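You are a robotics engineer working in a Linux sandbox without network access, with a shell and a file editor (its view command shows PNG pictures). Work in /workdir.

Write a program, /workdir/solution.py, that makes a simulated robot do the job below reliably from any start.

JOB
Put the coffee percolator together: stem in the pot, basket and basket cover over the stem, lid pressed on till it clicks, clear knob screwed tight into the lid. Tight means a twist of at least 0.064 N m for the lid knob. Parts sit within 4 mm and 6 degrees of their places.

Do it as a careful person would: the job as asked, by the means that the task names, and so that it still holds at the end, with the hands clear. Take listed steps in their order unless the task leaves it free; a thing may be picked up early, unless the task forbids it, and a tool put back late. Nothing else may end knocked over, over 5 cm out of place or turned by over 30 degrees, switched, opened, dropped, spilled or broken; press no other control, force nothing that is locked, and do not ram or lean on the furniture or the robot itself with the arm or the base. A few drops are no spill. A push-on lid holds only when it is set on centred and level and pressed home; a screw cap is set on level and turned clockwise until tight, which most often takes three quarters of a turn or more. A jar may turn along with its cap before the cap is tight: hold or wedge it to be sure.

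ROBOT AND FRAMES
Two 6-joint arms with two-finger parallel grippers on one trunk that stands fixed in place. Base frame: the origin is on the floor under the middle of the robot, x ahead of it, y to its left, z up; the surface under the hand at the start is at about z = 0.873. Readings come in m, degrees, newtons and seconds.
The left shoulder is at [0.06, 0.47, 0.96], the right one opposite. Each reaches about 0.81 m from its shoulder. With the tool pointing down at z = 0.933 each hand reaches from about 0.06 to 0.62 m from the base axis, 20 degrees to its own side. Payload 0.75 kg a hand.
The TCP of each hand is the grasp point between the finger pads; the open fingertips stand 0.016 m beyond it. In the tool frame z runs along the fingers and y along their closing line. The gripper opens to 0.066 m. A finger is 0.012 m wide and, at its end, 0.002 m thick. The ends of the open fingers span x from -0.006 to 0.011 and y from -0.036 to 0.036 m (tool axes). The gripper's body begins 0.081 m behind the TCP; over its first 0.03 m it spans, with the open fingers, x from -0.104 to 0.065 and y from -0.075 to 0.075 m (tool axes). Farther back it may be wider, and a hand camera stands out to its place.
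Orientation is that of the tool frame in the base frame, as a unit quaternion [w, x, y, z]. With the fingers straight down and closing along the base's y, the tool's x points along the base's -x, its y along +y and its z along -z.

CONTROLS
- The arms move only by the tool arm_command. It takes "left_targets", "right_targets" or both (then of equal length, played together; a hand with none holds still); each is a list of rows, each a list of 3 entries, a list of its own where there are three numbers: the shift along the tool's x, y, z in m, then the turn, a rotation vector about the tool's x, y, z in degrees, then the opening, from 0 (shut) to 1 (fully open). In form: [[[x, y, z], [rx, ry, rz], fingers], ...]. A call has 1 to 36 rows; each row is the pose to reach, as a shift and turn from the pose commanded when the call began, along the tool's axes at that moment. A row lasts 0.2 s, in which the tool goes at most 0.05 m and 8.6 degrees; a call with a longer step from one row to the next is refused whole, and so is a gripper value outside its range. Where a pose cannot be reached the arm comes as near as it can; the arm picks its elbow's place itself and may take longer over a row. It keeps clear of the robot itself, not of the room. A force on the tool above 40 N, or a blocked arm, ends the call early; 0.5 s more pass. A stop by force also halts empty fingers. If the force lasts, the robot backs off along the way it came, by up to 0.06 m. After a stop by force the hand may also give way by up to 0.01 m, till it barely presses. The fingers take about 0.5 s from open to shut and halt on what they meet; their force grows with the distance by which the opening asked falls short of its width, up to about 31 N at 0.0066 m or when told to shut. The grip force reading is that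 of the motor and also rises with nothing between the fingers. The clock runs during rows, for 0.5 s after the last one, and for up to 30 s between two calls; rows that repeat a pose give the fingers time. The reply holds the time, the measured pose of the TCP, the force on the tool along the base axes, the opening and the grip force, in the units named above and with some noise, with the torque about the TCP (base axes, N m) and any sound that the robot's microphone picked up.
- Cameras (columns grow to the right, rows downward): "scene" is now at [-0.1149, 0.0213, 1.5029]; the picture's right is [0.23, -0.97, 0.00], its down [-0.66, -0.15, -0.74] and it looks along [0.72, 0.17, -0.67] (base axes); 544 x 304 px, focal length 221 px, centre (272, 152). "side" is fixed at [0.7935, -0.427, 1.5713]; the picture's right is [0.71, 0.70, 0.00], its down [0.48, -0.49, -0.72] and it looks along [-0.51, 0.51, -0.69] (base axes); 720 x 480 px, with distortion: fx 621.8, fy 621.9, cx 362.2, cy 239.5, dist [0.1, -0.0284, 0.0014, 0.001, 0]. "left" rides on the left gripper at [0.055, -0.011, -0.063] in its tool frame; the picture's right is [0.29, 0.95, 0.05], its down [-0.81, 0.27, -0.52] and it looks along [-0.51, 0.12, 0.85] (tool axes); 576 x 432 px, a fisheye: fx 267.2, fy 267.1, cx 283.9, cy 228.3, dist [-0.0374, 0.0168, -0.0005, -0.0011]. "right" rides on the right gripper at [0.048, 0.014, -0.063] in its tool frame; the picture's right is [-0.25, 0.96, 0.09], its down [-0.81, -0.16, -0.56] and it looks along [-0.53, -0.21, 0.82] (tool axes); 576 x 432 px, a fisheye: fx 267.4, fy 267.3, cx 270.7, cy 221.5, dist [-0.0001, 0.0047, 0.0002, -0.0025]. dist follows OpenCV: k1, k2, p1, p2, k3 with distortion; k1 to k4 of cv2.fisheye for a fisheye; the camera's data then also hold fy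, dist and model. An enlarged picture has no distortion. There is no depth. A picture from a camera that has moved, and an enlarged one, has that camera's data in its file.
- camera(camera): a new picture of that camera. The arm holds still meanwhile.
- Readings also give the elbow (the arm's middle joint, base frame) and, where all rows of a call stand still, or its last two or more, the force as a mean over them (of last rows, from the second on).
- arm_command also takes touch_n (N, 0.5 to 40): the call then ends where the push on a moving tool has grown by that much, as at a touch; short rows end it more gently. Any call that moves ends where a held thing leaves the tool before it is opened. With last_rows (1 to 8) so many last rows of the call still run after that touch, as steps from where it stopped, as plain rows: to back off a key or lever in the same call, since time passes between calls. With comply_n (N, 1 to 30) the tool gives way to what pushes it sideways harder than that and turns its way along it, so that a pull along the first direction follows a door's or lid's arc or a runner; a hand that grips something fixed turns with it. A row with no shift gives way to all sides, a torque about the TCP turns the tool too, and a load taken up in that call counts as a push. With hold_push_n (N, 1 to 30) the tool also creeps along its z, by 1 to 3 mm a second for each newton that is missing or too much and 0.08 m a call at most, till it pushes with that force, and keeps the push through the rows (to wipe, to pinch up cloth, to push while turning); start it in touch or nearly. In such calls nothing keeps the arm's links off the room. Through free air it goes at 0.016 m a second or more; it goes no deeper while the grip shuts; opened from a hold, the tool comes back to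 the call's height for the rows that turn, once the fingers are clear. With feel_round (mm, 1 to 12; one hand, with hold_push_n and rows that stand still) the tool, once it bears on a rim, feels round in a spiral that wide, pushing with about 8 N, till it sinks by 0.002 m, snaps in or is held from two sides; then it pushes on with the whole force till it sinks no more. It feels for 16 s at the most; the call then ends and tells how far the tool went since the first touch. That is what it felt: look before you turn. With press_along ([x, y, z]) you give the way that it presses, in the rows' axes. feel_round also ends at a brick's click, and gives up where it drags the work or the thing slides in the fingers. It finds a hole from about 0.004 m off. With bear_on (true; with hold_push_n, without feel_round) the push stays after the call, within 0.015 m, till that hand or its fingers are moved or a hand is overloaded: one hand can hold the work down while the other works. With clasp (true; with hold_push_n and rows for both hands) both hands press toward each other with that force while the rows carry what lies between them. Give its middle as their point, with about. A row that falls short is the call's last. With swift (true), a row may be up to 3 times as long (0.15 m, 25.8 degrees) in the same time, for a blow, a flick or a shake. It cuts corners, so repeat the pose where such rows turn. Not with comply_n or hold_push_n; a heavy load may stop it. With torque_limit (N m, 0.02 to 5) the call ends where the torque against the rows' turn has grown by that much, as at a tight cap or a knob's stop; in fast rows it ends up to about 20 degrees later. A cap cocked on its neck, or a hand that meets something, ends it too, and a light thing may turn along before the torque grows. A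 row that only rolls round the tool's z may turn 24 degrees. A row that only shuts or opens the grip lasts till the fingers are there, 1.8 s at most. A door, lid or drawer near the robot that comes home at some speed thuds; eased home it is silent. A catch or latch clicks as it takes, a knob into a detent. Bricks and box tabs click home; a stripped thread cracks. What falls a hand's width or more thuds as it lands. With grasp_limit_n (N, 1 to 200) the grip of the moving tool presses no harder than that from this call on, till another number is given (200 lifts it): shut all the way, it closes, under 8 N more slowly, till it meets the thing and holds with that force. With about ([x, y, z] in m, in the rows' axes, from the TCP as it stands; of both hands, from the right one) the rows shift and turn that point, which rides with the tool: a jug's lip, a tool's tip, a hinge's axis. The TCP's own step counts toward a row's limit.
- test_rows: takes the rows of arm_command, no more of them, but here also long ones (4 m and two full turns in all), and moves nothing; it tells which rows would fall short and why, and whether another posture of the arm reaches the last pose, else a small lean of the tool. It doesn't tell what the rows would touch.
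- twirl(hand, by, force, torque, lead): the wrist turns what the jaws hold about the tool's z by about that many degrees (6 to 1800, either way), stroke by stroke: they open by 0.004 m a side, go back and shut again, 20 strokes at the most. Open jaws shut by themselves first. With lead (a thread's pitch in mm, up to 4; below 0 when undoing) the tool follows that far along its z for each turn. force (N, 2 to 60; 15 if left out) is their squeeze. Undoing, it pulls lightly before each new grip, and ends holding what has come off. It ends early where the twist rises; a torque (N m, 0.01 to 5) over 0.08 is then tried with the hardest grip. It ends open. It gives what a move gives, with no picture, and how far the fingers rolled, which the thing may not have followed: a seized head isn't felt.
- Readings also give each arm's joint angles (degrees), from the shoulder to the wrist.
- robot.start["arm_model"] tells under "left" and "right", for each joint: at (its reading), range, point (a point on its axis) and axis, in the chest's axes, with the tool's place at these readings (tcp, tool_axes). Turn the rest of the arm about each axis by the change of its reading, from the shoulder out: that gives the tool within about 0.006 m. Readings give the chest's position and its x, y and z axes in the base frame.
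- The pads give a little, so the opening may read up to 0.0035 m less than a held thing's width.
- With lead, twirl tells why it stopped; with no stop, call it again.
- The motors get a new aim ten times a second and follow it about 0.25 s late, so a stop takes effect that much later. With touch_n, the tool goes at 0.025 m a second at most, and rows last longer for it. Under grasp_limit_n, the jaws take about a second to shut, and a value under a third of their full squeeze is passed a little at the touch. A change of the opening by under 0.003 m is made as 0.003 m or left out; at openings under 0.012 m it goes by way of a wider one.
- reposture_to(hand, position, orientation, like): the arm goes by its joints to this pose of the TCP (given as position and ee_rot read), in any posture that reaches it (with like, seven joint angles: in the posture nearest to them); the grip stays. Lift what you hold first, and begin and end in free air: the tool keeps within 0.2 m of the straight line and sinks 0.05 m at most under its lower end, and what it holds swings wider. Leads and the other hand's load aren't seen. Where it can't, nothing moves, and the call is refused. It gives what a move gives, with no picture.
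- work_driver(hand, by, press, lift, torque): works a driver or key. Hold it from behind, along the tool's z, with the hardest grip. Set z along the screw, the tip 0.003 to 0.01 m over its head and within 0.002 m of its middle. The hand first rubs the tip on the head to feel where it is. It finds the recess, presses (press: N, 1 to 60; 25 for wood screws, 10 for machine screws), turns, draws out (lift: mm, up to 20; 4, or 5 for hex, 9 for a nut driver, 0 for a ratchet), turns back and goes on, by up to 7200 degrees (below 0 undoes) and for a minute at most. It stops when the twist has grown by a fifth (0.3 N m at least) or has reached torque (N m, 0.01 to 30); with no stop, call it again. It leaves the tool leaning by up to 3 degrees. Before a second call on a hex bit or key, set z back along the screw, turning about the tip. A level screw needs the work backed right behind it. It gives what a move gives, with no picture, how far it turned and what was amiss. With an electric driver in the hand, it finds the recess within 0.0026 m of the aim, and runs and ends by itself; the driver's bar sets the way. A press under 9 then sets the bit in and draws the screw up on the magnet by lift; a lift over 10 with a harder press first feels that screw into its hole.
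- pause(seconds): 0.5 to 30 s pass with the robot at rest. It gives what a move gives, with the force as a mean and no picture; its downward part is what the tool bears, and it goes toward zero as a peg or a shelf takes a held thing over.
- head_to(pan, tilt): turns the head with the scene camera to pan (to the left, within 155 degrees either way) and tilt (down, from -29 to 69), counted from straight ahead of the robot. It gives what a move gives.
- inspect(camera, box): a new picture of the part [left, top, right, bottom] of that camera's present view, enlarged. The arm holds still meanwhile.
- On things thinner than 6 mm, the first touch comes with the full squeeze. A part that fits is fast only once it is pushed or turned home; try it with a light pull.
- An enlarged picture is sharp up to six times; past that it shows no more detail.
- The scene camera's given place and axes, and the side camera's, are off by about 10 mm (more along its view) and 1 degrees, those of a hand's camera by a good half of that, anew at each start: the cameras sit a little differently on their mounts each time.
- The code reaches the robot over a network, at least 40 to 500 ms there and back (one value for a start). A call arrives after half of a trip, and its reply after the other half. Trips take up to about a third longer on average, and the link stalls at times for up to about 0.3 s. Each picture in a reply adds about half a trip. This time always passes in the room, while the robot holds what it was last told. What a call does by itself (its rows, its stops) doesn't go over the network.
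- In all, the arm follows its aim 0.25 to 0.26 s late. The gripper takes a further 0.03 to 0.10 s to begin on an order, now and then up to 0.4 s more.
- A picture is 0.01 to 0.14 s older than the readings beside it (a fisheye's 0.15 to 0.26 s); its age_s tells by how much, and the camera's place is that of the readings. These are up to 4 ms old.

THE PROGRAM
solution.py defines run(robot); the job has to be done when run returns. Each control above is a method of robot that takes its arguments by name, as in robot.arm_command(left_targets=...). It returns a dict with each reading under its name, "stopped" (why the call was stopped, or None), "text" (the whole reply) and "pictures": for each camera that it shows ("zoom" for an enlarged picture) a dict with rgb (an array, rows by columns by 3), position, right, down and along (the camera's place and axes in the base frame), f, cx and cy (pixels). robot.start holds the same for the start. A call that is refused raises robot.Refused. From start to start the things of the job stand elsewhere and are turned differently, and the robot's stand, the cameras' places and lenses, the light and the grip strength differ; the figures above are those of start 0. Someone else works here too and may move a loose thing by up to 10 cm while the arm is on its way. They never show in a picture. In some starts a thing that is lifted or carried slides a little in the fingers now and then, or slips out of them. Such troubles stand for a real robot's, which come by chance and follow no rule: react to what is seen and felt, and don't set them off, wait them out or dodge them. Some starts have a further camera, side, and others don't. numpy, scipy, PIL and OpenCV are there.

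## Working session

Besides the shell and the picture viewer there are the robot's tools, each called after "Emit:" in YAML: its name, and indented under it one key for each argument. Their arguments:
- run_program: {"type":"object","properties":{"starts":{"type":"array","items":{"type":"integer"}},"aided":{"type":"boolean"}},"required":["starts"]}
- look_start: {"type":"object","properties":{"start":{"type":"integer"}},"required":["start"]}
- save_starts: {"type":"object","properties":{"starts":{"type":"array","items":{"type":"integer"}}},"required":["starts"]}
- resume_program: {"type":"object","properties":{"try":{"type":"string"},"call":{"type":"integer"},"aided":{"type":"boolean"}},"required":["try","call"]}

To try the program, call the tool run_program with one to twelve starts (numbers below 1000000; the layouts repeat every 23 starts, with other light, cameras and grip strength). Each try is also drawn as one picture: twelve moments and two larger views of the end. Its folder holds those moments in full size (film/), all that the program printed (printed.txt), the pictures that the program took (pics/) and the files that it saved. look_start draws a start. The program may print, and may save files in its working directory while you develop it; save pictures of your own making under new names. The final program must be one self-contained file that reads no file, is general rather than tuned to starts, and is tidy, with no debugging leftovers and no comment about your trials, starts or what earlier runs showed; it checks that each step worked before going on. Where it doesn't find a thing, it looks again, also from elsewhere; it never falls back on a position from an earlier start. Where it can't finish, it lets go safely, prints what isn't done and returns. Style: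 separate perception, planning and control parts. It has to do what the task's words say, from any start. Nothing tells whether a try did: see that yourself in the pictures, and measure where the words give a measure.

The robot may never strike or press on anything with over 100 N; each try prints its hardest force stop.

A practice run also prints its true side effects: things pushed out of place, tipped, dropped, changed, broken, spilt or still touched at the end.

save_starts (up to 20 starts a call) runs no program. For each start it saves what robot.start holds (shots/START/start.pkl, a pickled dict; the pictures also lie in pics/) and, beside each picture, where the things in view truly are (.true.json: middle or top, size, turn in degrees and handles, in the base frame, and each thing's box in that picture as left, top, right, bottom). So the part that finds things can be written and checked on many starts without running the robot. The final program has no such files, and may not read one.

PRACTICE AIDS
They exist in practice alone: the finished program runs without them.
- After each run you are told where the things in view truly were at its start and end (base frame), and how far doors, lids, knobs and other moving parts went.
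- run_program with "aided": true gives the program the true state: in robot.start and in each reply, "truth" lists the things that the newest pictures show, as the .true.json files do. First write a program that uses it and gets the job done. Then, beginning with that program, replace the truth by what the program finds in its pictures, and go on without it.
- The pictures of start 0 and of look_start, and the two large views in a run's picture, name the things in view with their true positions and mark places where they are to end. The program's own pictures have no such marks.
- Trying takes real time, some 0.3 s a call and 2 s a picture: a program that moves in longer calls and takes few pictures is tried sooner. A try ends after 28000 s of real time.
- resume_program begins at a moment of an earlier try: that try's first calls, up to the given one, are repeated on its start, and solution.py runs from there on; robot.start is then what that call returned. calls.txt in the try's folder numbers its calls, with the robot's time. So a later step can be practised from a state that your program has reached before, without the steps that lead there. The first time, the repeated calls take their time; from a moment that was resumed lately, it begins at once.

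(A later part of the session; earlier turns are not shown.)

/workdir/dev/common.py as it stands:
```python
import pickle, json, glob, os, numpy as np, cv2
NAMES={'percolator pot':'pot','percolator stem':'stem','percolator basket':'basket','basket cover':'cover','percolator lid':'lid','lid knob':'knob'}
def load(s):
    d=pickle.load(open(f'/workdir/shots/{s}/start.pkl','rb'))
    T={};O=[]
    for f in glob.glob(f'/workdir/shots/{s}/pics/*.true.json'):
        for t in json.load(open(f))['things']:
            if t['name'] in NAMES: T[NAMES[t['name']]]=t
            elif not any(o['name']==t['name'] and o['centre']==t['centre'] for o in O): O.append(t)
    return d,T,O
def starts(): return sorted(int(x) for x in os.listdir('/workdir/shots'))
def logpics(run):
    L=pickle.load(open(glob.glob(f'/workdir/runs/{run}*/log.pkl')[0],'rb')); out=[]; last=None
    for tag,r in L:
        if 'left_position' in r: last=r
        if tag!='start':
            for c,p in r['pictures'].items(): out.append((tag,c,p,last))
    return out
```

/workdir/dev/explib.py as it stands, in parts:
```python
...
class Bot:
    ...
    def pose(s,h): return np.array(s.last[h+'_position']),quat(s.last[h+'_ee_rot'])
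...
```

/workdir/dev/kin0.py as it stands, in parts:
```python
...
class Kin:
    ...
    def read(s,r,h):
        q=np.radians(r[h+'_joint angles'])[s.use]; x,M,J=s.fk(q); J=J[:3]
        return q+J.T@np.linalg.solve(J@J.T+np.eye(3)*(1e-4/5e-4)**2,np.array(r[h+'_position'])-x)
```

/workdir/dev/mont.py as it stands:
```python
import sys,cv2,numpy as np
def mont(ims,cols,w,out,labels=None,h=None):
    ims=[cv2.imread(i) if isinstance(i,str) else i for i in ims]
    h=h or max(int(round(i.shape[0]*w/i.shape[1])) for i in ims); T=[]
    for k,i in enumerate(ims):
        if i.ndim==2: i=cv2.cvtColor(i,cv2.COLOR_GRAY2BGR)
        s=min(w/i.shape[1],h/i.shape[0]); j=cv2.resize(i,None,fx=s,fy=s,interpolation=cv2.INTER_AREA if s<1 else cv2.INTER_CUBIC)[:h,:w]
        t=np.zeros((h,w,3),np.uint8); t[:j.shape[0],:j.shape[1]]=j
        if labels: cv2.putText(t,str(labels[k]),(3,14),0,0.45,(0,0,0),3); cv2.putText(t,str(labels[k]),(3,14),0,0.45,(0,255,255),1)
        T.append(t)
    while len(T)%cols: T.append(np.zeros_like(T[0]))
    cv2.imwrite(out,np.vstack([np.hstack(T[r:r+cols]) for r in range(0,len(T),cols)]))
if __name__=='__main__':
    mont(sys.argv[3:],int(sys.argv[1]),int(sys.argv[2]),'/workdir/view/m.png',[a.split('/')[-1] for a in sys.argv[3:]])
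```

View /workdir/view/m.png

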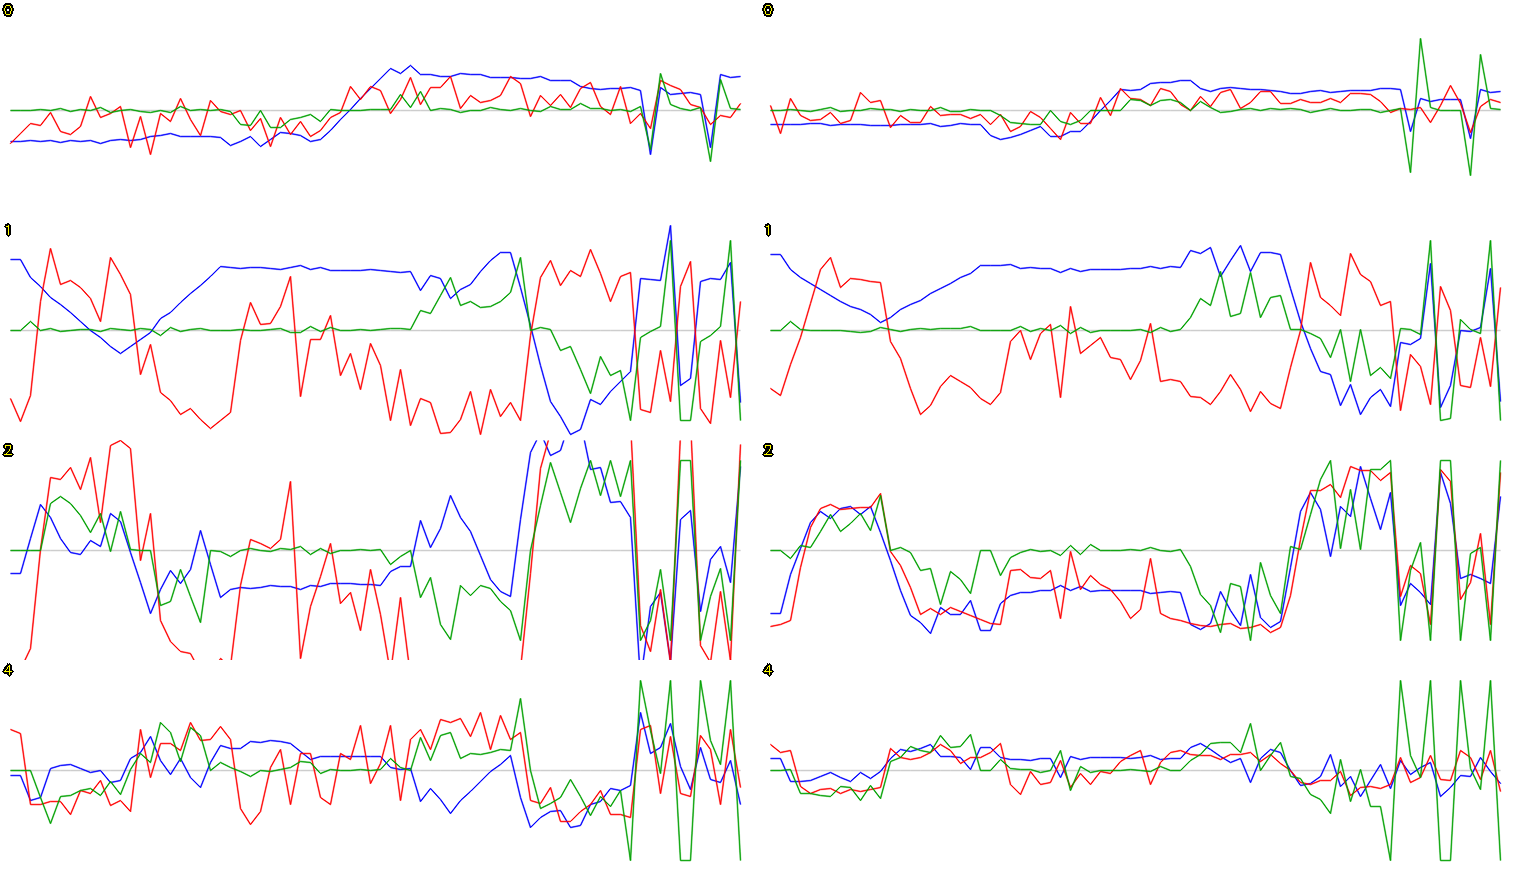

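```bash
cd /workdir; cat > src/a_geometry.py <<'E'
"""Puts the coffee percolator together: stem, basket, basket cover, lid and knob."""
import cv2
import numpy as np
from scipy.spatial.transform import Rotation

MM = 1e-3
DEG = np.pi / 180
UP = np.array([0.0, 0.0, 1.0])


# ---------------------------------------------------------------------------
# Geometry
# ---------------------------------------------------------------------------

def norm(v):
    return np.linalg.norm(v, axis=-1)


def unit(v):
    v = np.asarray(v, float)
    return v / np.maximum(norm(v), 1e-12)[..., None]


def turn(vector):
    """Rotation matrix of a rotation vector."""
    return cv2.Rodrigues(np.asarray(vector, float))[0]


def turn_vector(matrix):
    return Rotation.from_matrix(matrix).as_rotvec()


def angle_between(a, b):
    return np.arctan2(norm(np.cross(a, b)), np.dot(a, b))


def swing(a, b):
    """The least rotation that takes direction a to direction b."""
    return turn(unit(np.cross(a, b)) * angle_between(a, b))


def heading(angle):
    return np.array([np.cos(angle), np.sin(angle), 0.0])


def bearing(v):
    return np.arctan2(v[1], v[0])


def wrap(angle):
    return (angle + np.pi) % (2 * np.pi) - np.pi


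class Pose:
    """A rigid transform: position p, axes in the columns of R."""

    def __init__(self, p=(0, 0, 0), R=None):
        self.p = np.array(p, float)
        self.R = np.eye(3) if R is None else np.array(R, float)

    def __matmul__(self, other):
        return Pose(self.p + self.R @ other.p, self.R @ other.R)

    @property
    def axis(self):
        return self.R[:, 2]

    def inverse(self):
        return Pose(-self.R.T @ self.p, self.R.T)

    def to_world(self, points):
        return np.asarray(points) @ self.R.T + self.p

    def to_local(self, points):
        return (np.asarray(points) - self.p) @ self.R

    def shifted(self, shift):
        return Pose(self.p + shift, self.R)

    def nudged(self, step):
        """Shifted by step[:3] and turned about its own origin by step[3:6]."""
        return Pose(self.p + step[:3], turn(step[3:6]) @ self.R)

    def step_to(self, other):
        return np.r_[other.p - self.p, turn_vector(other.R @ self.R.T)]
E
cat > dev/core0.py <<'E'
exec(open('/workdir/src/a_geometry.py').read())
class View:
    BINS=12
    def __init__(s,pic,pose=None):
        s.rgb=pic['rgb']; s.f=pic['f']; s.c=np.array([pic['cx'],pic['cy']])-0.5
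        s.pose=pose or Pose(pic['position'],Rotation.from_matrix(np.c_[pic['right'],pic['down'],pic['along']]).as_matrix())
        s.size=np.array(s.rgb.shape[1::-1]); s.img=cv2.GaussianBlur(s.rgb.astype(np.float32),(0,0),0.7); s._f={}
    def project(s,P):
        L=s.pose.to_local(P); return L[...,:2]/np.maximum(L[...,2:],1e-4)*s.f+s.c
    def inside(s,u,m=3): return np.all((u>=m)&(u<=s.size-1-m),-1)
    def normals(s,P,T):
        u=s.project(P); t=unit(s.project(P+T*1e-4)-u); return u,np.c_[-t[:,1],t[:,0]]
    def field(s,spread):
        if 'd' not in s._f:
            im=cv2.GaussianBlur(s.img,(0,0),1.0); gx=cv2.Sobel(im,-1,1,0)/8; gy=cv2.Sobel(im,-1,0,1)/8
            a,b,c=(gx*gx).mean(2),(gx*gy).mean(2),(gy*gy).mean(2); th=0.5*np.arctan2(2*b,a-c); m=np.sqrt(np.hypot(a-c,2*b))
            yy,xx=np.indices(m.shape,dtype=np.float32); dx,dy=np.cos(th),np.sin(th)
            at=lambda k:cv2.remap(m,xx+k*dx,yy+k*dy,cv2.INTER_LINEAR,borderMode=cv2.BORDER_REPLICATE)
            e=(m>=at(1))&(m>=at(-1))&(m-np.minimum(at(3),at(-3))>0.9)
            s._f['d']=np.array([cv2.distanceTransform((~(e&(np.abs(wrap(2*(th-k*np.pi/s.BINS)))<2*np.pi/s.BINS))).astype(np.uint8),cv2.DIST_L2,3) for k in range(s.BINS)])
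        return np.exp(-0.5*(np.minimum(s._f['d'],500)/spread)**2)
    def peaks(s,u,n,reach):
        t=np.arange(-reach-2,reach+2.01,1.0); tan=np.c_[n[:,1],-n[:,0]]; strip=0
        for k in (-2,-1,0,1,2):
            g=((u+k*tan)[:,None]+t[None,:,None]*n[:,None]).astype(np.float32)
            strip=strip+cv2.remap(s.img,g,None,cv2.INTER_LINEAR,borderMode=cv2.BORDER_REPLICATE)/5
        m=np.sqrt((((strip[:,2:]-strip[:,:-2])/2)**2).mean(2)); a,b,c=m[:,:-2],m[:,1:-1],m[:,2:]
        pk=(b>a)&(b>=c); off=t[2:-2]+np.where(pk,0.5*(a-c)/np.minimum(a-2*b+c,-1e-6),0)
        return off,np.where(pk,b,0)
    def match(s,u,n,sig):
        off,m=s.peaks(u,n,int(np.ceil(3*sig))); q=m**4/(m**4+1.6**4)
        sc=q*m**0.3*np.exp(-0.5*(off/sig)**2); j=sc.argmax(1); i=np.arange(len(u)); d=off[i,j]
        return d,q[i,j]*np.exp(-0.5*(d/sig)**2)
def hidden(profile,P,E,eps=0.35):
    """profile (mm), P,E local mm"""
    D=E-P; L=norm(D); D=D/L[:,None]; out=np.zeros(len(P),bool)
    A=(D[:,:2]**2).sum(1);B=(D[:,:2]*P[:,:2]).sum(1);C=(P[:,:2]**2).sum(1)
    for (r0,z0),(r1,z1) in zip(profile[:-1],profile[1:]):
        with np.errstate(all='ignore'):
            if abs(z1-z0)<1e-6:
                t=(z0-P[:,2])/D[:,2]; r=np.sqrt(A*t*t+2*B*t+C); out|=(t>eps)&(t<L)&(r>min(r0,r1))&(r<max(r0,r1))
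            else:
                k=(r1-r0)/(z1-z0); m=r0+k*(P[:,2]-z0); n=k*D[:,2]; a=A-n*n;b=B-m*n;c=C-m*m; q=np.sqrt(b*b-a*c)
                for t in((-b+q)/a,(-b-q)/a):
                    z=P[:,2]+t*D[:,2]; out|=(t>eps)&(t<L)&(z>=min(z0,z1))&(z<=max(z0,z1))
    return out
def outline(profile,rings,sides,E,step=1.5,clear=False):
    """returns (i0,i1,frac,angle) parametrisation"""
    pr=np.array(profile,float); rows=[]
    for i in rings:
        n=int(np.clip(2*np.pi*pr[i,0]/step,40,150)); rows+=[(i,i,0,a) for a in np.arange(n)*2*np.pi/n]
    for i in sides:
        (r0,z0),(r1,z1)=pr[i],pr[i+1]; c=(r0+(r1-r0)/(z1-z0)*(E[2]-z0))/np.hypot(E[0],E[1])
        if abs(c)<1:
            n=max(3,int(abs(z1-z0)/step/1.5))
            rows+=[(i,i+1,f,bearing(E)+sg*np.arccos(c)) for sg in(1,-1) for f in (np.arange(n)+.5)/n]
    rows=np.array(rows); P,T=points(pr,rows)
    return rows if clear else rows[~hidden(pr,P,E)]
def points(pr,rows):
    a,b=pr[rows[:,0].astype(int)],pr[rows[:,1].astype(int)]; rz=a+(b-a)*rows[:,2:3]; c,s=np.cos(rows[:,3]),np.sin(rows[:,3]); d=b-a
    T=np.where((rows[:,0]==rows[:,1])[:,None],np.c_[-s,c,0*c],unit(np.c_[d[:,0]*c,d[:,0]*s,d[:,1]]))
    return np.c_[rz[:,0]*c,rz[:,0]*s,rz[:,1]],T
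def search(v,P,T,lat,dep,step):
    """shift of points P that best matches edges"""
    k=max(1,len(P)//250); P,T=P[::k],T[::k]; u,n=v.normals(P,T); b=np.round(np.arctan2(n[:,1],n[:,0])/np.pi*v.BINS).astype(int)%v.BINS
    c=P.mean(0); d=unit(c-v.pose.p); M=swing(v.pose.axis,d)@v.pose.R; F=v.field(max(1.2,0.7*step*v.f/norm(c-v.pose.p)))
    g=np.arange(-lat,lat+1e-9,step); G=np.stack(np.meshgrid(g,g,np.arange(-dep,dep+1e-9,2*step)),-1).reshape(-1,3)@M.T
    sc=[]
    for H in np.array_split(G,len(G)//2000+1):
        U=np.rint(v.project(P[None]+H[:,None])).astype(int); ok=v.inside(U,0); U[~ok]=0
        sc.append((F[b[None],U[...,1],U[...,0]]*ok).mean(1))
    sc=np.concatenate(sc); return G[sc.argmax()],sc.max()
def draw(v,P,w=None,k=2,crop=True,im=None):
    im=cv2.resize(v.rgb[...,::-1],None,fx=k,fy=k,interpolation=cv2.INTER_CUBIC); u=(v.project(P)+.5)*k-.5
    for i,x in enumerate(u):
        if abs(x).max()<5000: cv2.circle(im,tuple(np.rint(x*16).astype(int)),14,(0,0,255) if w is None or w[i]<0.4 else (0,255,255),-1,cv2.LINE_AA,4)
    if crop:
        a=np.maximum(u.min(0)-30,0).astype(int); b=np.maximum(u.max(0)+30,a+10).astype(int); im=im[a[1]:b[1],a[0]:b[0]]
    return im
E
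cat > dev/shapes0.py <<'E'
import sys; sys.path.insert(0,'/workdir/dev')
from common import *; from core0 import *; from mont import mont
SH={
'pot':(dict(rw=51,zb=131.8,zo=134.3,rt=51,ru=49.6,ri=48.4,zi=134.3,zj=132,rv=49,zc=1.5),
  lambda rw,zb,zo,rt,ru,ri,zi,zj,rv,zc:[(0,0),(rw-1.5,0),(rw,zc),(rw,zb),(52.03,zb),(52.03,zo),(rt,135.2),(ru,135.2),(ri,zi),(ri,zj),(rv,zj),(rv,6),(0,6)],[2,4,5,8,9],[2]),
'stem':(dict(z1=2,r2=29,z2=9,rr=3.5,rc=8,zc=66,zd=68,rt=2.3,zt=141.5,z3=15),
  lambda z1,r2,z2,rr,rc,zc,zd,rt,zt,z3:[(0,0),(39.57,0),(39.57,z1),(r2,z2),(rr,z3),(rr,zc),(rc,zc),(rc,zd),(rr,zd),(rr,zt),(rt,142.83),(0,142.83)],[1,2,3,6,7,9,10],[4,8]),
'basket':(dict(ri=37.5,zf=1.5,ro=6.8,rt=6.3,rh=4.2,zt=42,zc=1),
  lambda ri,zf,ro,rt,rh,zt,zc:[(rh,0),(37.6,0),(38.6,zc),(38.6,44.37),(ri,44.37),(ri,zf),(ro,zf),(ro,zt-.5),(rt,zt),(rh,zt),(rh,0)],[2,3,4,5,8,9],[2,6]),
'cover':(dict(z1=5,z2=9.5,ro=6.8,rt=6.3,rh=4.2),
  lambda z1,z2,ro,rt,rh:[(rh,4),(42,0),(42,z1),(ro,z2),(ro,18.8),(rt,19.32),(rh,19.32),(rh,4)],[1,2,3,5,6],[1,3]),
'lid':(dict(rs=46,rs2=47,z1=8,z2=9.5,r3=32,z3=18,z4=22,ro=17,rt=16.5,rh=11.5),
  lambda rs,rs2,z1,z2,r3,z3,z4,ro,rt,rh:[(rh,15),(rs,0),(rs2,z1),(50.14,z1),(50.14,z2),(r3,z3),(ro,z4),(ro,32.4),(rt,32.91),(rh,32.91),(rh,15)],[1,3,4,6,8,9],[1,4,5,6]),
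'knob':(dict(rs=10.5,z1=7,z2=20,r3=12,z3=25,r4=6),
  lambda rs,z1,z2,r3,z3,r4:[(0,0),(rs,0),(rs,z1),(15.2,z1),(15.2,z2),(r3,z3),(r4,28.4),(0,28.4)],[1,2,3,4],[1,3,4,5]),
}
def obs(name):
    out=[]
    for run,s in (('003',0),('004',0),('005_start0',0),('005_start15',15)):
        t=load(s)[1][name]
        for tag,c,p,r in logpics(run):
            if c=='zoom' and (tag==name or (tag=='zoom' and name=='basket' and p['f']>600)):
                out.append([View(p),Pose(t['centre'][:2]+[t['foot_top_z'][0]]),run=='003' and tag==name])
    return out
def bundle(name,O,SH=SH,init=True,prior=1.5):
    par,fn,rings,sides=SH[name]; keys=list(par); x0=np.array([par[k] for k in keys],float); x=x0.copy(); prof=lambda x:np.array(fn(*x),float)
    def rows(v,po):
        r=outline(prof(x),rings,sides,po.to_local(v.pose.p)/MM,clear=name=='knob'); return r[v.inside(v.project(po.to_world(points(prof(x),r)[0]*MM)))]
    if init:
      for o in O:
        v,po=o[:2]; r=outline(prof(x),rings,sides,po.to_local(v.pose.p)/MM,clear=name=='knob'); P,T=points(prof(x),r)
        d,sc=search(v,po.to_world(P*MM),T,0.03,0.012,0.0015); o[1]=po.shifted(d); print(np.round(d/MM),round(sc,2))
    for it,sig in enumerate([8,8,6,6,5,4,4,4,3,3,3,3,2,2,2,2,1.5,1.5,1.2,1.2,1,1]):
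        n=len(x)+6*len(O); H=np.zeros((n,n)); g=np.zeros(n); ims=[]
        for k,o in enumerate(O):
            v,po=o[:2]; r=rows(v,po); P,T=points(prof(x),r); W=po.to_world(P*MM); u,nn=v.normals(W,T@po.R.T); d,w=v.match(u,nn,sig)
            J=np.zeros((len(u),n)); e=lambda Q:((v.project(Q)-u)*nn).sum(1)
            for j in range(len(x)): J[:,j]=e(po.to_world(points(prof(x+np.eye(len(x))[j]*.01),r)[0]*MM))/.01
            for j in range(6): J[:,len(x)+6*k+j]=e(po.nudged(np.eye(6)[j]*1e-5).to_world(P*MM))/1e-5
            ww=w/sig**2/4; H+=J.T@(J*ww[:,None]); g+=J.T@(ww*d); b=len(x)+6*k
            pw=np.r_[[1/.02**2]*3,[1/((0.7 if o[2] else 4)*DEG)**2]*2,1e6]; H[b:b+6,b:b+6]+=np.diag(pw); g[b+3:b+5]+=pw[3:5]*np.cross(po.axis,UP)[:2]
            ims.append((v,W,w,r))
        pw=1/(prior if it>2 else .01)**2; H[:len(x),:len(x)]+=np.eye(len(x))*pw; g[:len(x)]+=(x0-x)*pw
        st=np.linalg.solve(H,g); x=x+st[:len(x)]
        for k,o in enumerate(O): o[1]=o[1].nudged(st[len(x)+6*k:][:6])
    sd=np.sqrt(np.diag(np.linalg.inv(H)))
    print(name,' '.join(f'{k}={a:.2f}({b:.2f})' for k,a,b in zip(keys,x,sd)))
    for o,i in zip(O,ims): print(np.round(o[1].p,4),np.round(o[1].axis[:2]/DEG,1),i[2].mean().round(2))
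    return [draw(*i[:3]) for i in ims]
if __name__=='__main__':
    ims=[]
    for n in sys.argv[1:]: ims+=bundle(n,obs(n))
    mont(ims,4,480,'/workdir/view/m.png',h=480)
E
time python3 dev/shapes0.py basket cover lid
```

```text
[4. 6. 1.] 0.92
[ -0.   7. -12.] 0.84
[ -0.   7. -12.] 0.45
[ -0.   7. -12.] 0.21
[-0. 18.  2.] 0.6
basket ri=37.38(0.02) zf=2.81(0.12) ro=6.78(0.03) rt=6.26(0.02) rh=4.38(0.02) zt=44.36(0.07) zc=1.86(0.13)
[ 0.454  -0.135   0.8732] [-0.1  0.1] 0.95
[ 0.4493 -0.1343  0.8592] [0.6 1. ] 0.91
[ 0.4493 -0.1343  0.8593] [0.6 1. ] 0.86
[ 0.4492 -0.1343  0.8593] [0.6 1. ] 0.85
[ 0.4537 -0.1194  0.8743] [-1.7  1. ] 0.88
[ 4. 13. -9.] 0.63
[  6.   3. -10.] 0.83
[  8.  -4. -10.] 0.83
[ 6. -8. -1.] 0.73
cover z1=5.87(0.06) z2=7.37(0.15) ro=7.94(0.07) rt=4.47(0.05) rh=4.47(0.05)
[0.3939 0.1666 0.8573] [-0.1  0.3] 0.7
[0.4015 0.1514 0.8618] [-1.5 -1. ] 0.84
[0.4036 0.1441 0.8616] [-1.4 -1.1] 0.85
[0.4005 0.1394 0.8724] [-1.1  1. ] 0.84
[12.  0.  4.] 0.63
[ 6.  6. -7.] 0.78
[ 7.  1. -9.] 0.77
[ 4. -0.  0.] 0.69
lid rs=47.88(0.16) rs2=46.94(1.44) z1=7.91(0.11) z2=9.85(0.10) r3=32.05(1.39) z3=17.38(0.61) z4=20.48(0.13) ro=18.19(0.07) rt=18.21(0.05) rh=11.15(0.07)
[0.4975 0.2949 0.8708] [-0.  -0.1] 0.66
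[0.4943 0.2944 0.865 ] [-1.8 -1.6] 0.91
[0.496  0.2885 0.8642] [-1.7 -1.2] 0.87
[ 0.4533 -0.2452  0.8772] [ 1.8 -1.3] 0.81
real	0m8.185s
user	0m8.007s
sys	0m0.381s
```

View /workdir/view/m.png

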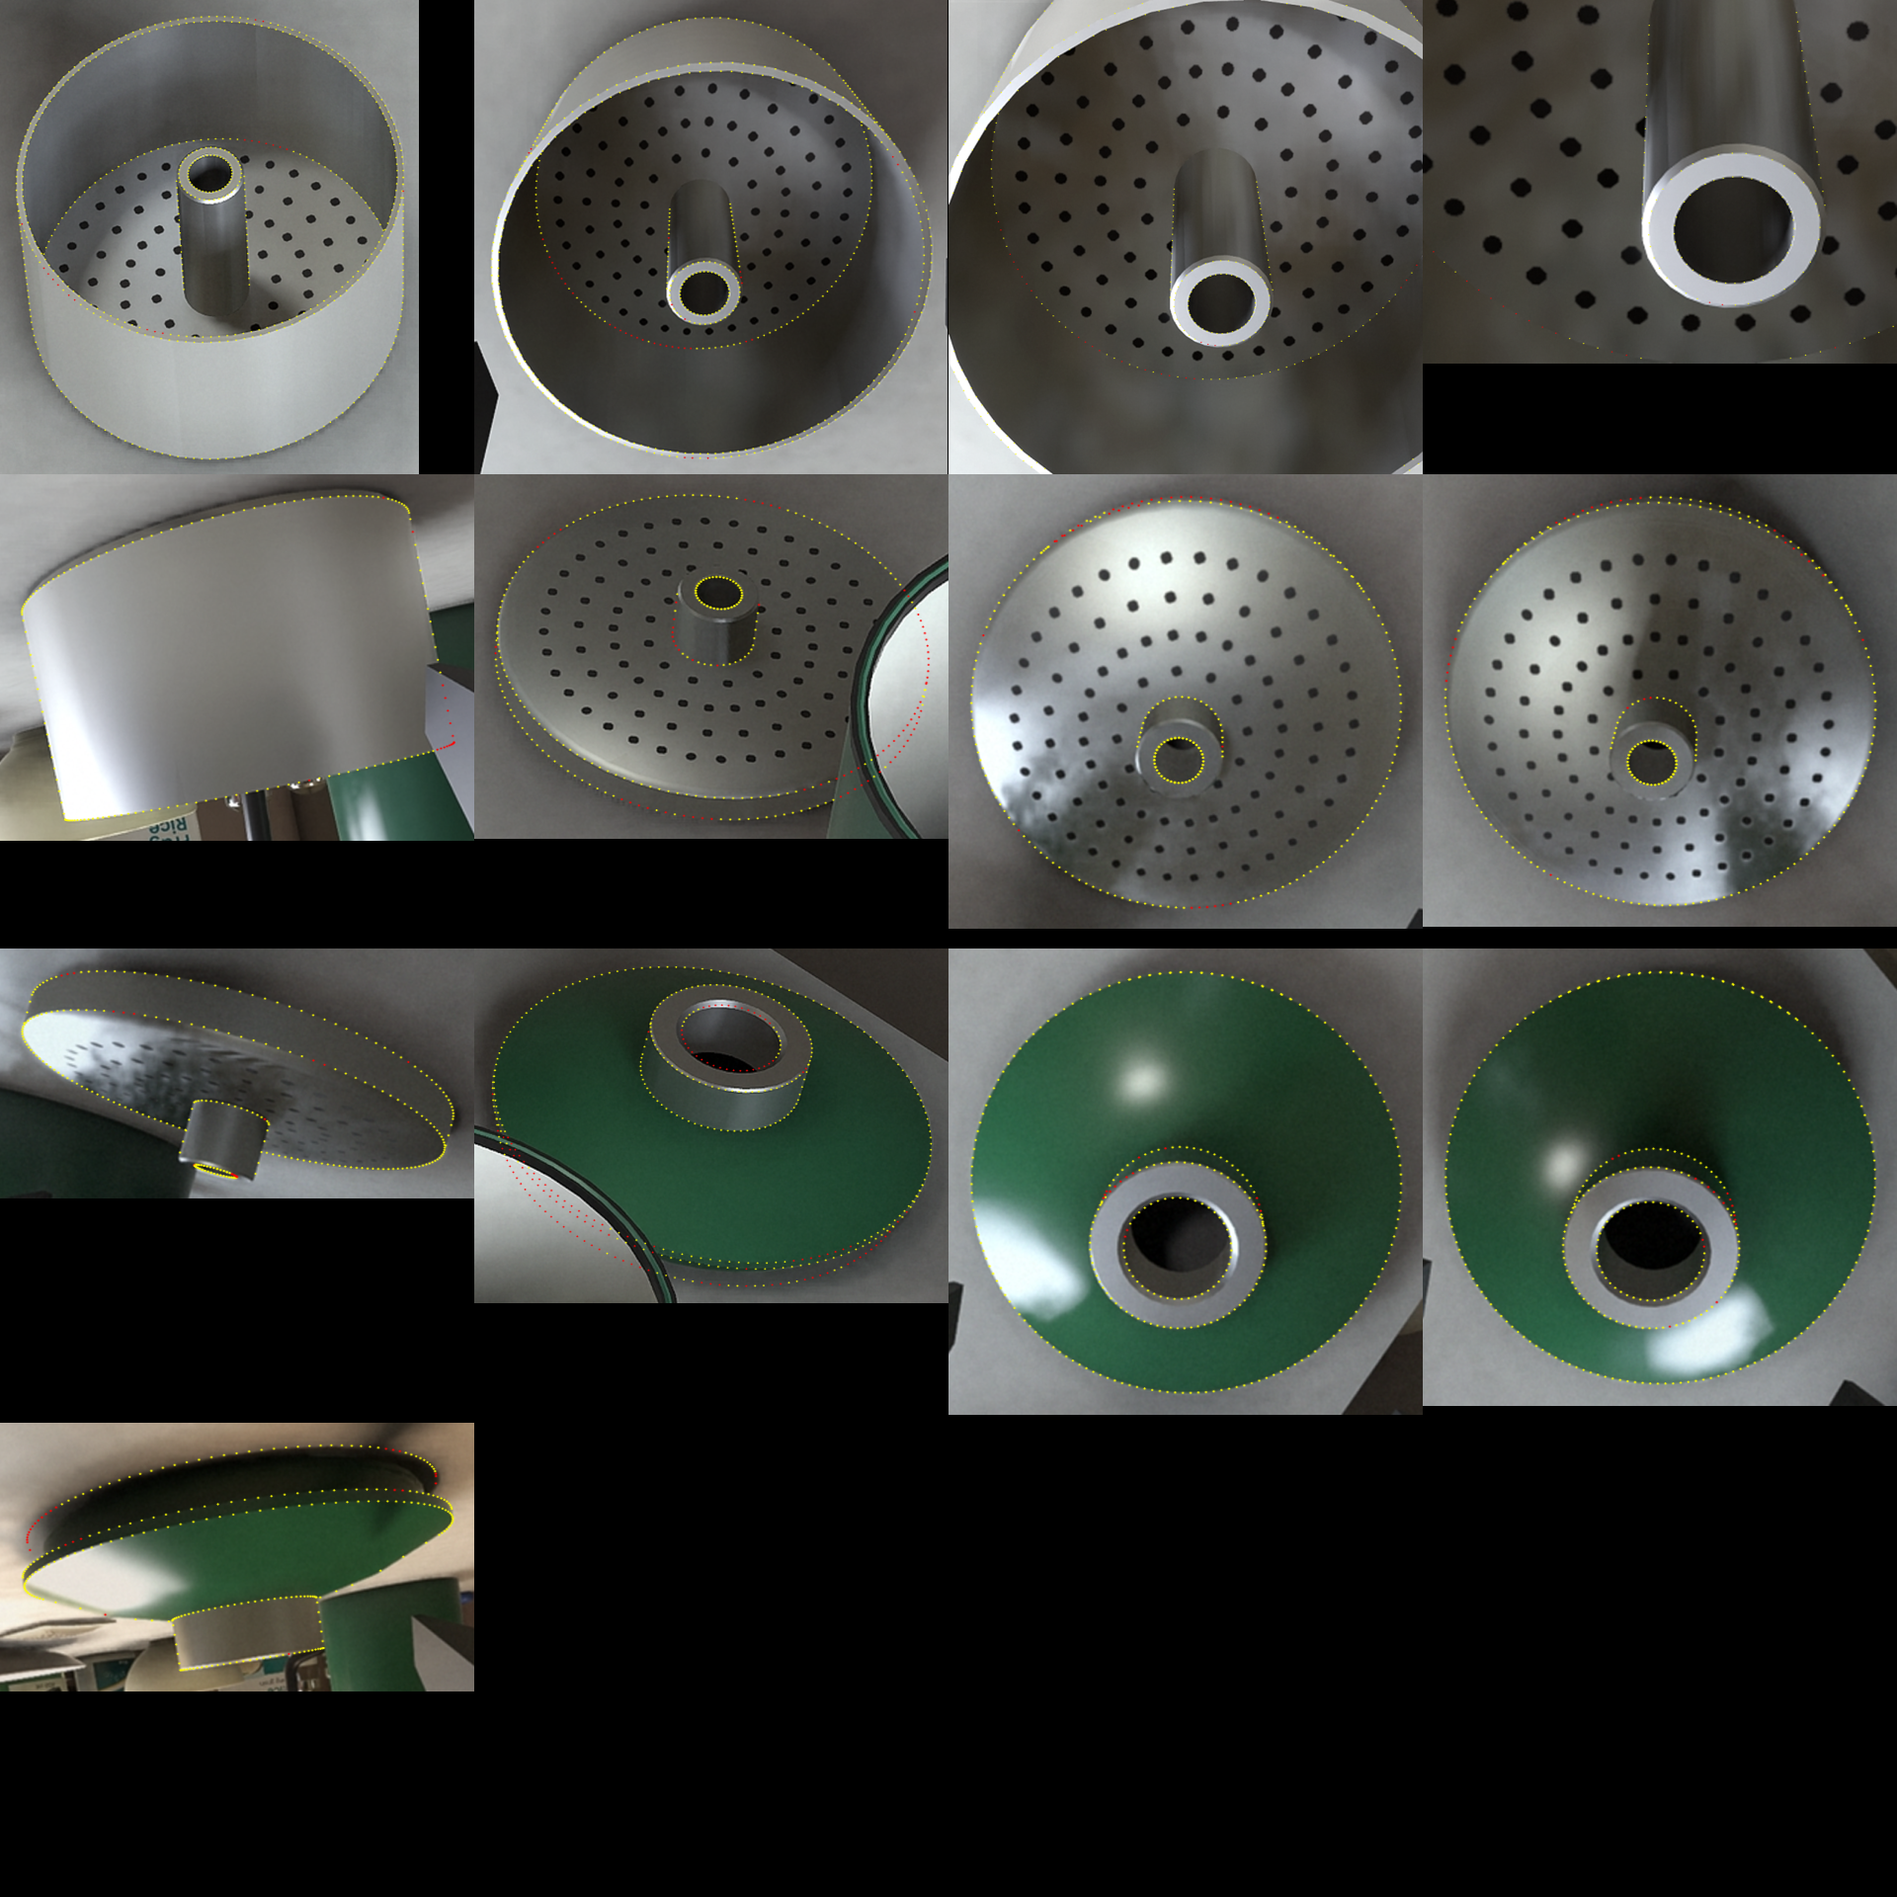

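```bash
cd /workdir; python3 - <<'E'
s=open('dev/shapes0.py').read()
s=s.replace("dict(z1=5,z2=9.5,ro=6.8,rt=6.3,rh=4.2)","dict(z1=5.9,z2=7.4,ro=7.9,rt=7.4,rh=4.4)")
s=s.replace("dict(rs=46,rs2=47,z1=8,z2=9.5,r3=32,z3=18,z4=22,ro=17,rt=16.5,rh=11.5)","dict(rs=44,rs2=46,z1=8,z2=9.8,r3=32,z3=17.4,z4=20.5,ro=18.2,rt=17.7,rh=11.2,rc=12.4,zc=31.7)")
s=s.replace("ro,rt,rh:[(rh,15),(rs,0),(rs2,z1),(50.14,z1),(50.14,z2),(r3,z3),(ro,z4),(ro,32.4),(rt,32.91),(rh,32.91),(rh,15)],[1,3,4,6,8,9]","ro,rt,rh,rc,zc:[(rh,15),(rs,0),(rs2,z1),(50.14,z1),(50.14,z2),(r3,z3),(ro,z4),(ro,32.4),(rt,32.91),(rc,32.91),(rh,zc),(rh,15)],[3,4,6,7,9,10]")
s=s.replace("mont(ims,4,480,'/workdir/view/m.png',h=480)","mont(ims,5,380,'/workdir/view/m.png',h=380)")
s=s.replace("0.03,0.012,0.0015","0.03,0.018,0.0015")
open('dev/shapes0.py','w').write(s)
E
python3 dev/shapes0.py cover lid; python3 dev/shapes0.py pot stem knob
```

```text
[  2.  16. -13.] 0.69
[  8.   3. -13.] 0.87
[  8.  -4. -10.] 0.84
[ 3. -8.  0.] 0.82
cover z1=5.86(0.07) z2=7.32(0.15) ro=7.91(0.07) rt=7.93(0.06) rh=4.46(0.06)
[0.3934 0.1674 0.8563] [-0.1  0.2] 0.67
[0.4016 0.1514 0.8617] [-1.7 -1.1] 0.81
[0.4036 0.1441 0.8615] [-1.5 -1. ] 0.82
[0.4004 0.1395 0.8725] [-1.1  1. ] 0.79
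[ 7. 11. -5.] 0.79
[ 4.  6. -8.] 0.86
[ 7.  1. -9.] 0.83
[ 4. -3.  2.] 0.73
lid rs=44.57(0.58) rs2=46.11(1.47) z1=7.75(0.13) z2=9.70(0.11) r3=32.22(1.38) z3=17.30(0.61) z4=20.33(0.12) ro=18.25(0.04) rt=17.70(1.50) rh=11.27(0.06) rc=12.48(0.06) zc=31.72(0.15)
[0.498  0.2936 0.8722] [-0.   0.1] 0.83
[0.4943 0.2944 0.8653] [-1.4 -1.5] 0.93
[0.496  0.2886 0.8646] [-1.4 -1.5] 0.89
[ 0.4535 -0.245   0.8772] [ 1.8 -1.3] 0.9
[-4. 20. -6.] 0.7
[ -9.   2. -12.] 0.9
[-11.   2. -11.] 0.77
[-20. -10. -17.] 0.27
[-18.  22.  -5.] 0.45
[-21.  23.  -4.] 0.31
[-6.  4.  1.] 0.58
pot rw=52.33(0.14) zb=133.15(0.69) zo=135.79(0.68) rt=51.00(1.50) ru=49.60(1.50) ri=49.00(0.06) zi=134.38(0.68) zj=134.37(0.68) rv=49.00(1.50) zc=-3.79(0.77)
[0.5294 0.0988 0.8481] [-0.5  1.1] 0.81
[0.5315 0.0682 0.8566] [ 0.  -0.2] 0.98
[0.5304 0.0688 0.859 ] [-0.7 -0.5] 0.81
[0.5191 0.0561 0.8539] [ 0.6 -0.8] 0.18
[0.5249 0.0969 0.867 ] [-1.2  2.9] 0.73
[0.5259 0.0994 0.8678] [-1.7  1.8] 0.72
[0.5847 0.0295 0.878 ] [2.5 0.3] 0.76
[9. 6. 0.] 0.69
[  8.   5. -13.] 0.57
[12.  1. -8.] 0.55
[ 8. -8. -2.] 0.56
[ 9. -7. -2.] 0.6
[30. -8. 10.] 0.12
[26. -8. 14.] 0.22
stem z1=3.82(0.08) r2=28.78(0.07) z2=9.51(0.09) rr=3.67(0.03) rc=8.80(0.07) zc=64.57(0.14) zd=64.60(0.14) rt=2.65(0.08) zt=142.39(0.10) z3=15.00(1.50)
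[0.3682 0.2795 0.8729] [-0.3  0.3] 0.62
[0.3673 0.2822 0.8643] [-1.5 -1.2] 0.76
[0.3701 0.2761 0.8643] [ 0.4 -0.9] 0.51
[0.3617 0.2674 0.8717] [-0.4  1. ] 0.66
[0.3622 0.2674 0.8717] [-0.6  1.1] 0.73
[0.3614 0.2683 0.8756] [1.9 0.4] 0.82
[0.3792 0.2671 0.8898] [-0.1  0.7] 0.22
[9. 4. 4.] 0.89
[  6.   3. -10.] 0.92
[  7.  -4. -10.] 0.95
[-5. 21. -2.] 0.85
knob rs=10.68(0.03) z1=5.91(0.08) z2=19.70(0.12) r3=11.36(0.48) z3=25.79(0.55) r4=5.80(0.97)
[0.3391 0.02   0.864 ] [ 0.3 -0.4] 0.77
[0.3447 0.0093 0.8636] [-2.5 -0.7] 0.63
[0.3463 0.0027 0.8634] [-2.3  0. ] 0.66
[0.3344 0.0287 0.8721] [-1.9 -0. ] 0.69
```

View /workdir/view/m.png

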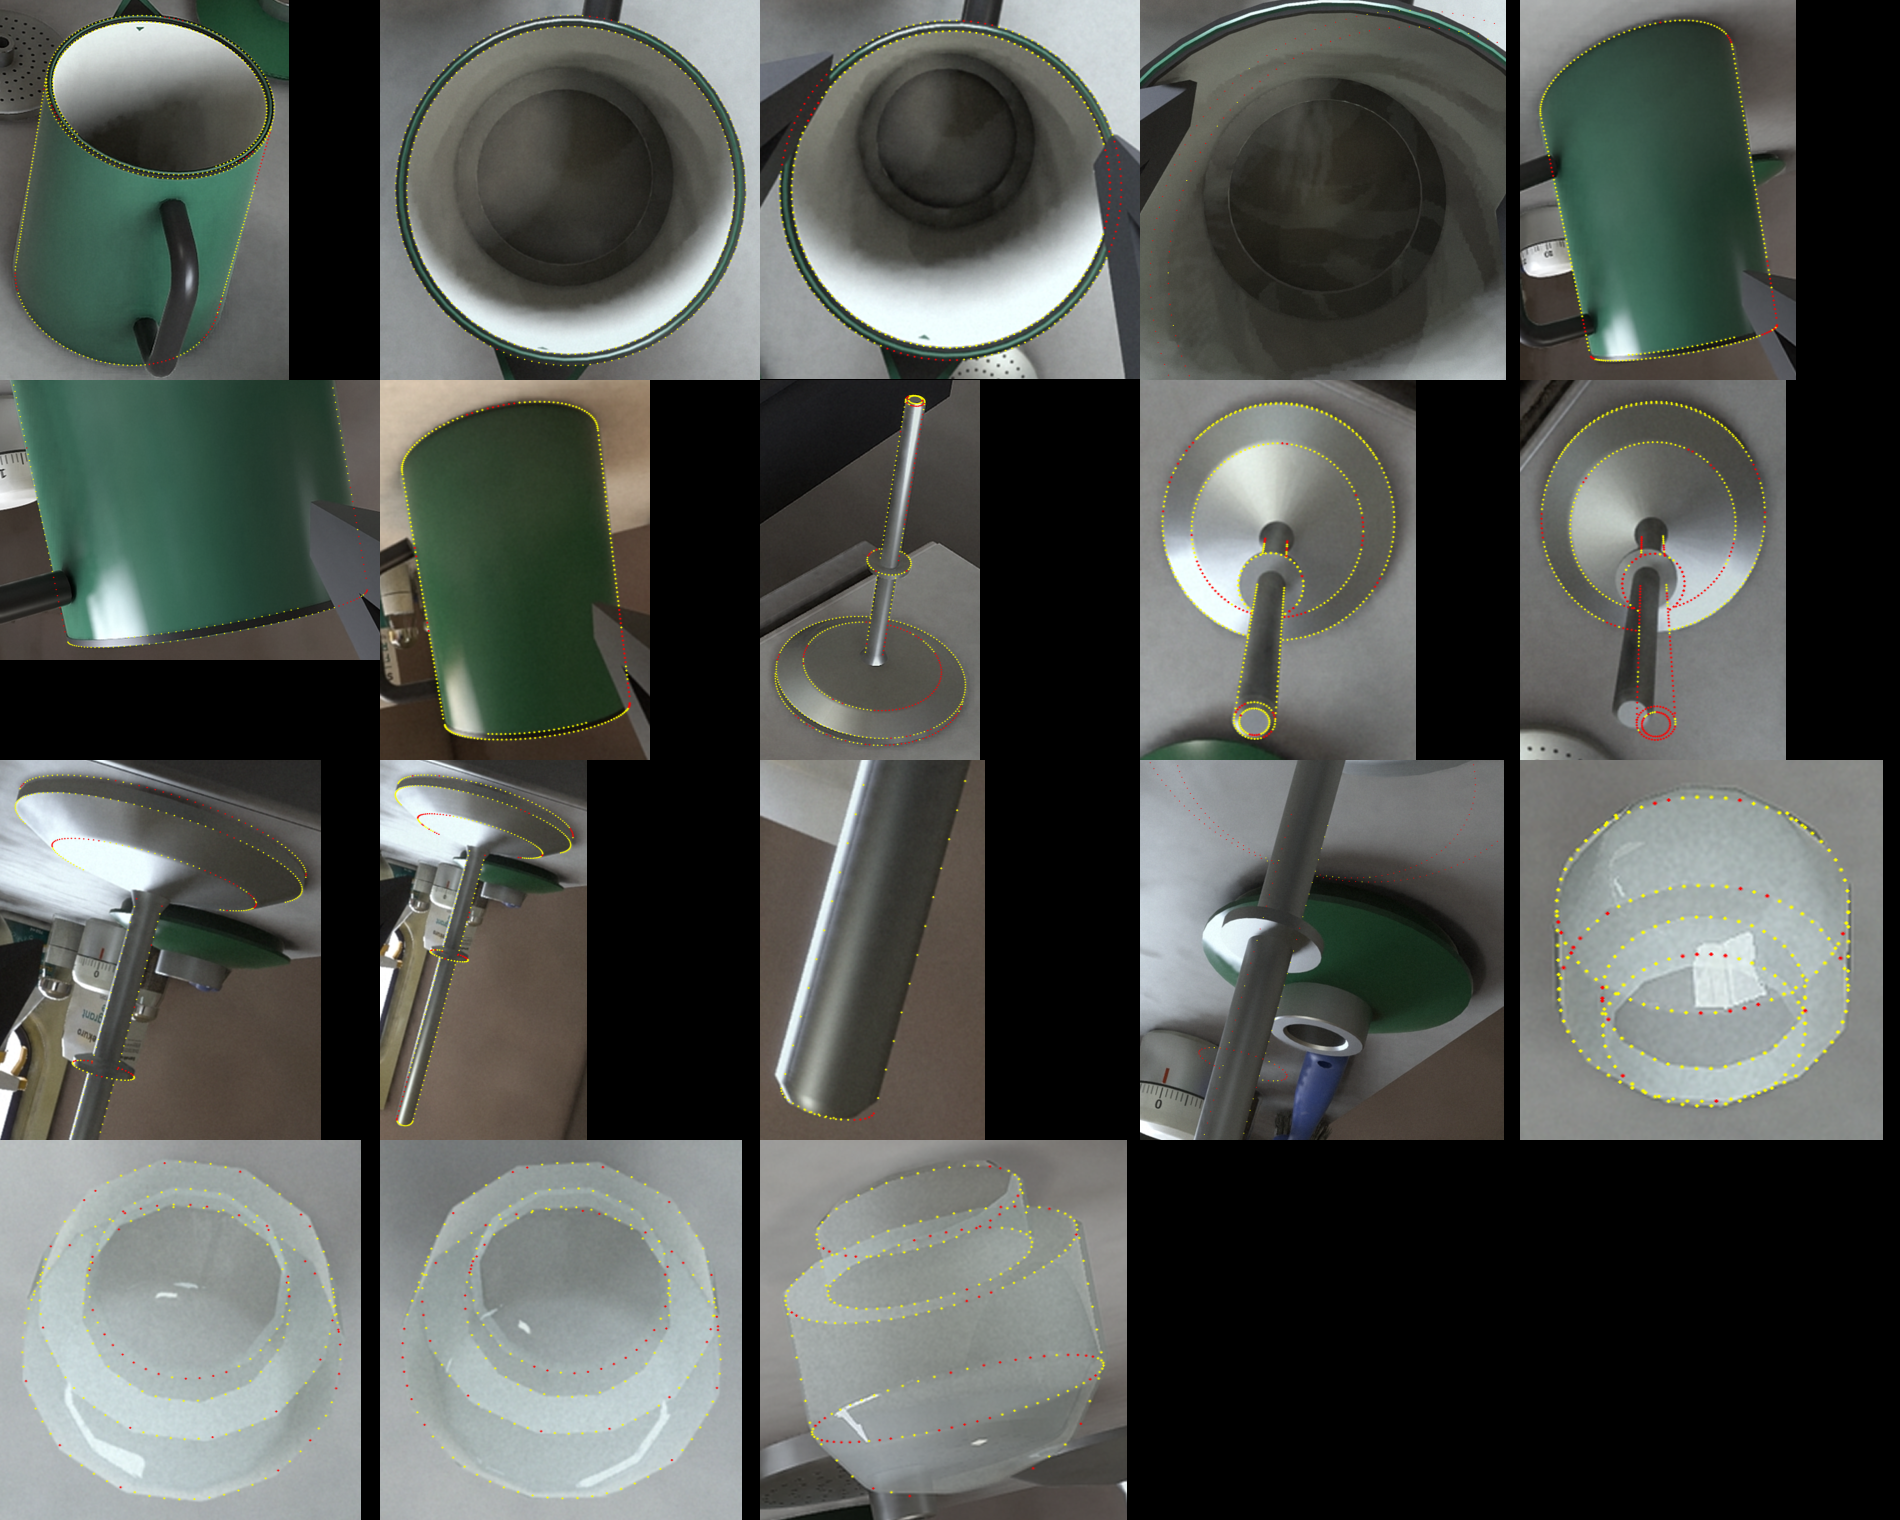

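```bash
cd /workdir; python3 - <<E
import sys; sys.path.insert(0,'dev')
from common import *
from mont import mont
P=logpics('004')
ims=[]
for i in (1,5):
    im=(255*(P[i][2]['rgb'][100:540,:,::-1]/255.)**0.6).astype(np.uint8); im=cv2.resize(im,None,fx=1.6,fy=1.6,interpolation=cv2.INTER_CUBIC)
    for x in range(0,576,50):
        for y in range(100,540,50): cv2.circle(im,(int(x*1.6),int((y-100)*1.6)),1,(0,0,255),-1)
        cv2.putText(im,str(x),(int(x*1.6),12),0,0.4,(0,0,255))
    for y in range(150,540,50): cv2.putText(im,str(y),(0,int((y-100)*1.6)),0,0.4,(0,0,255))
    ims.append(im)
cv2.imwrite('view/m.png',np.hstack(ims))
E
```

```text
(no output)
```

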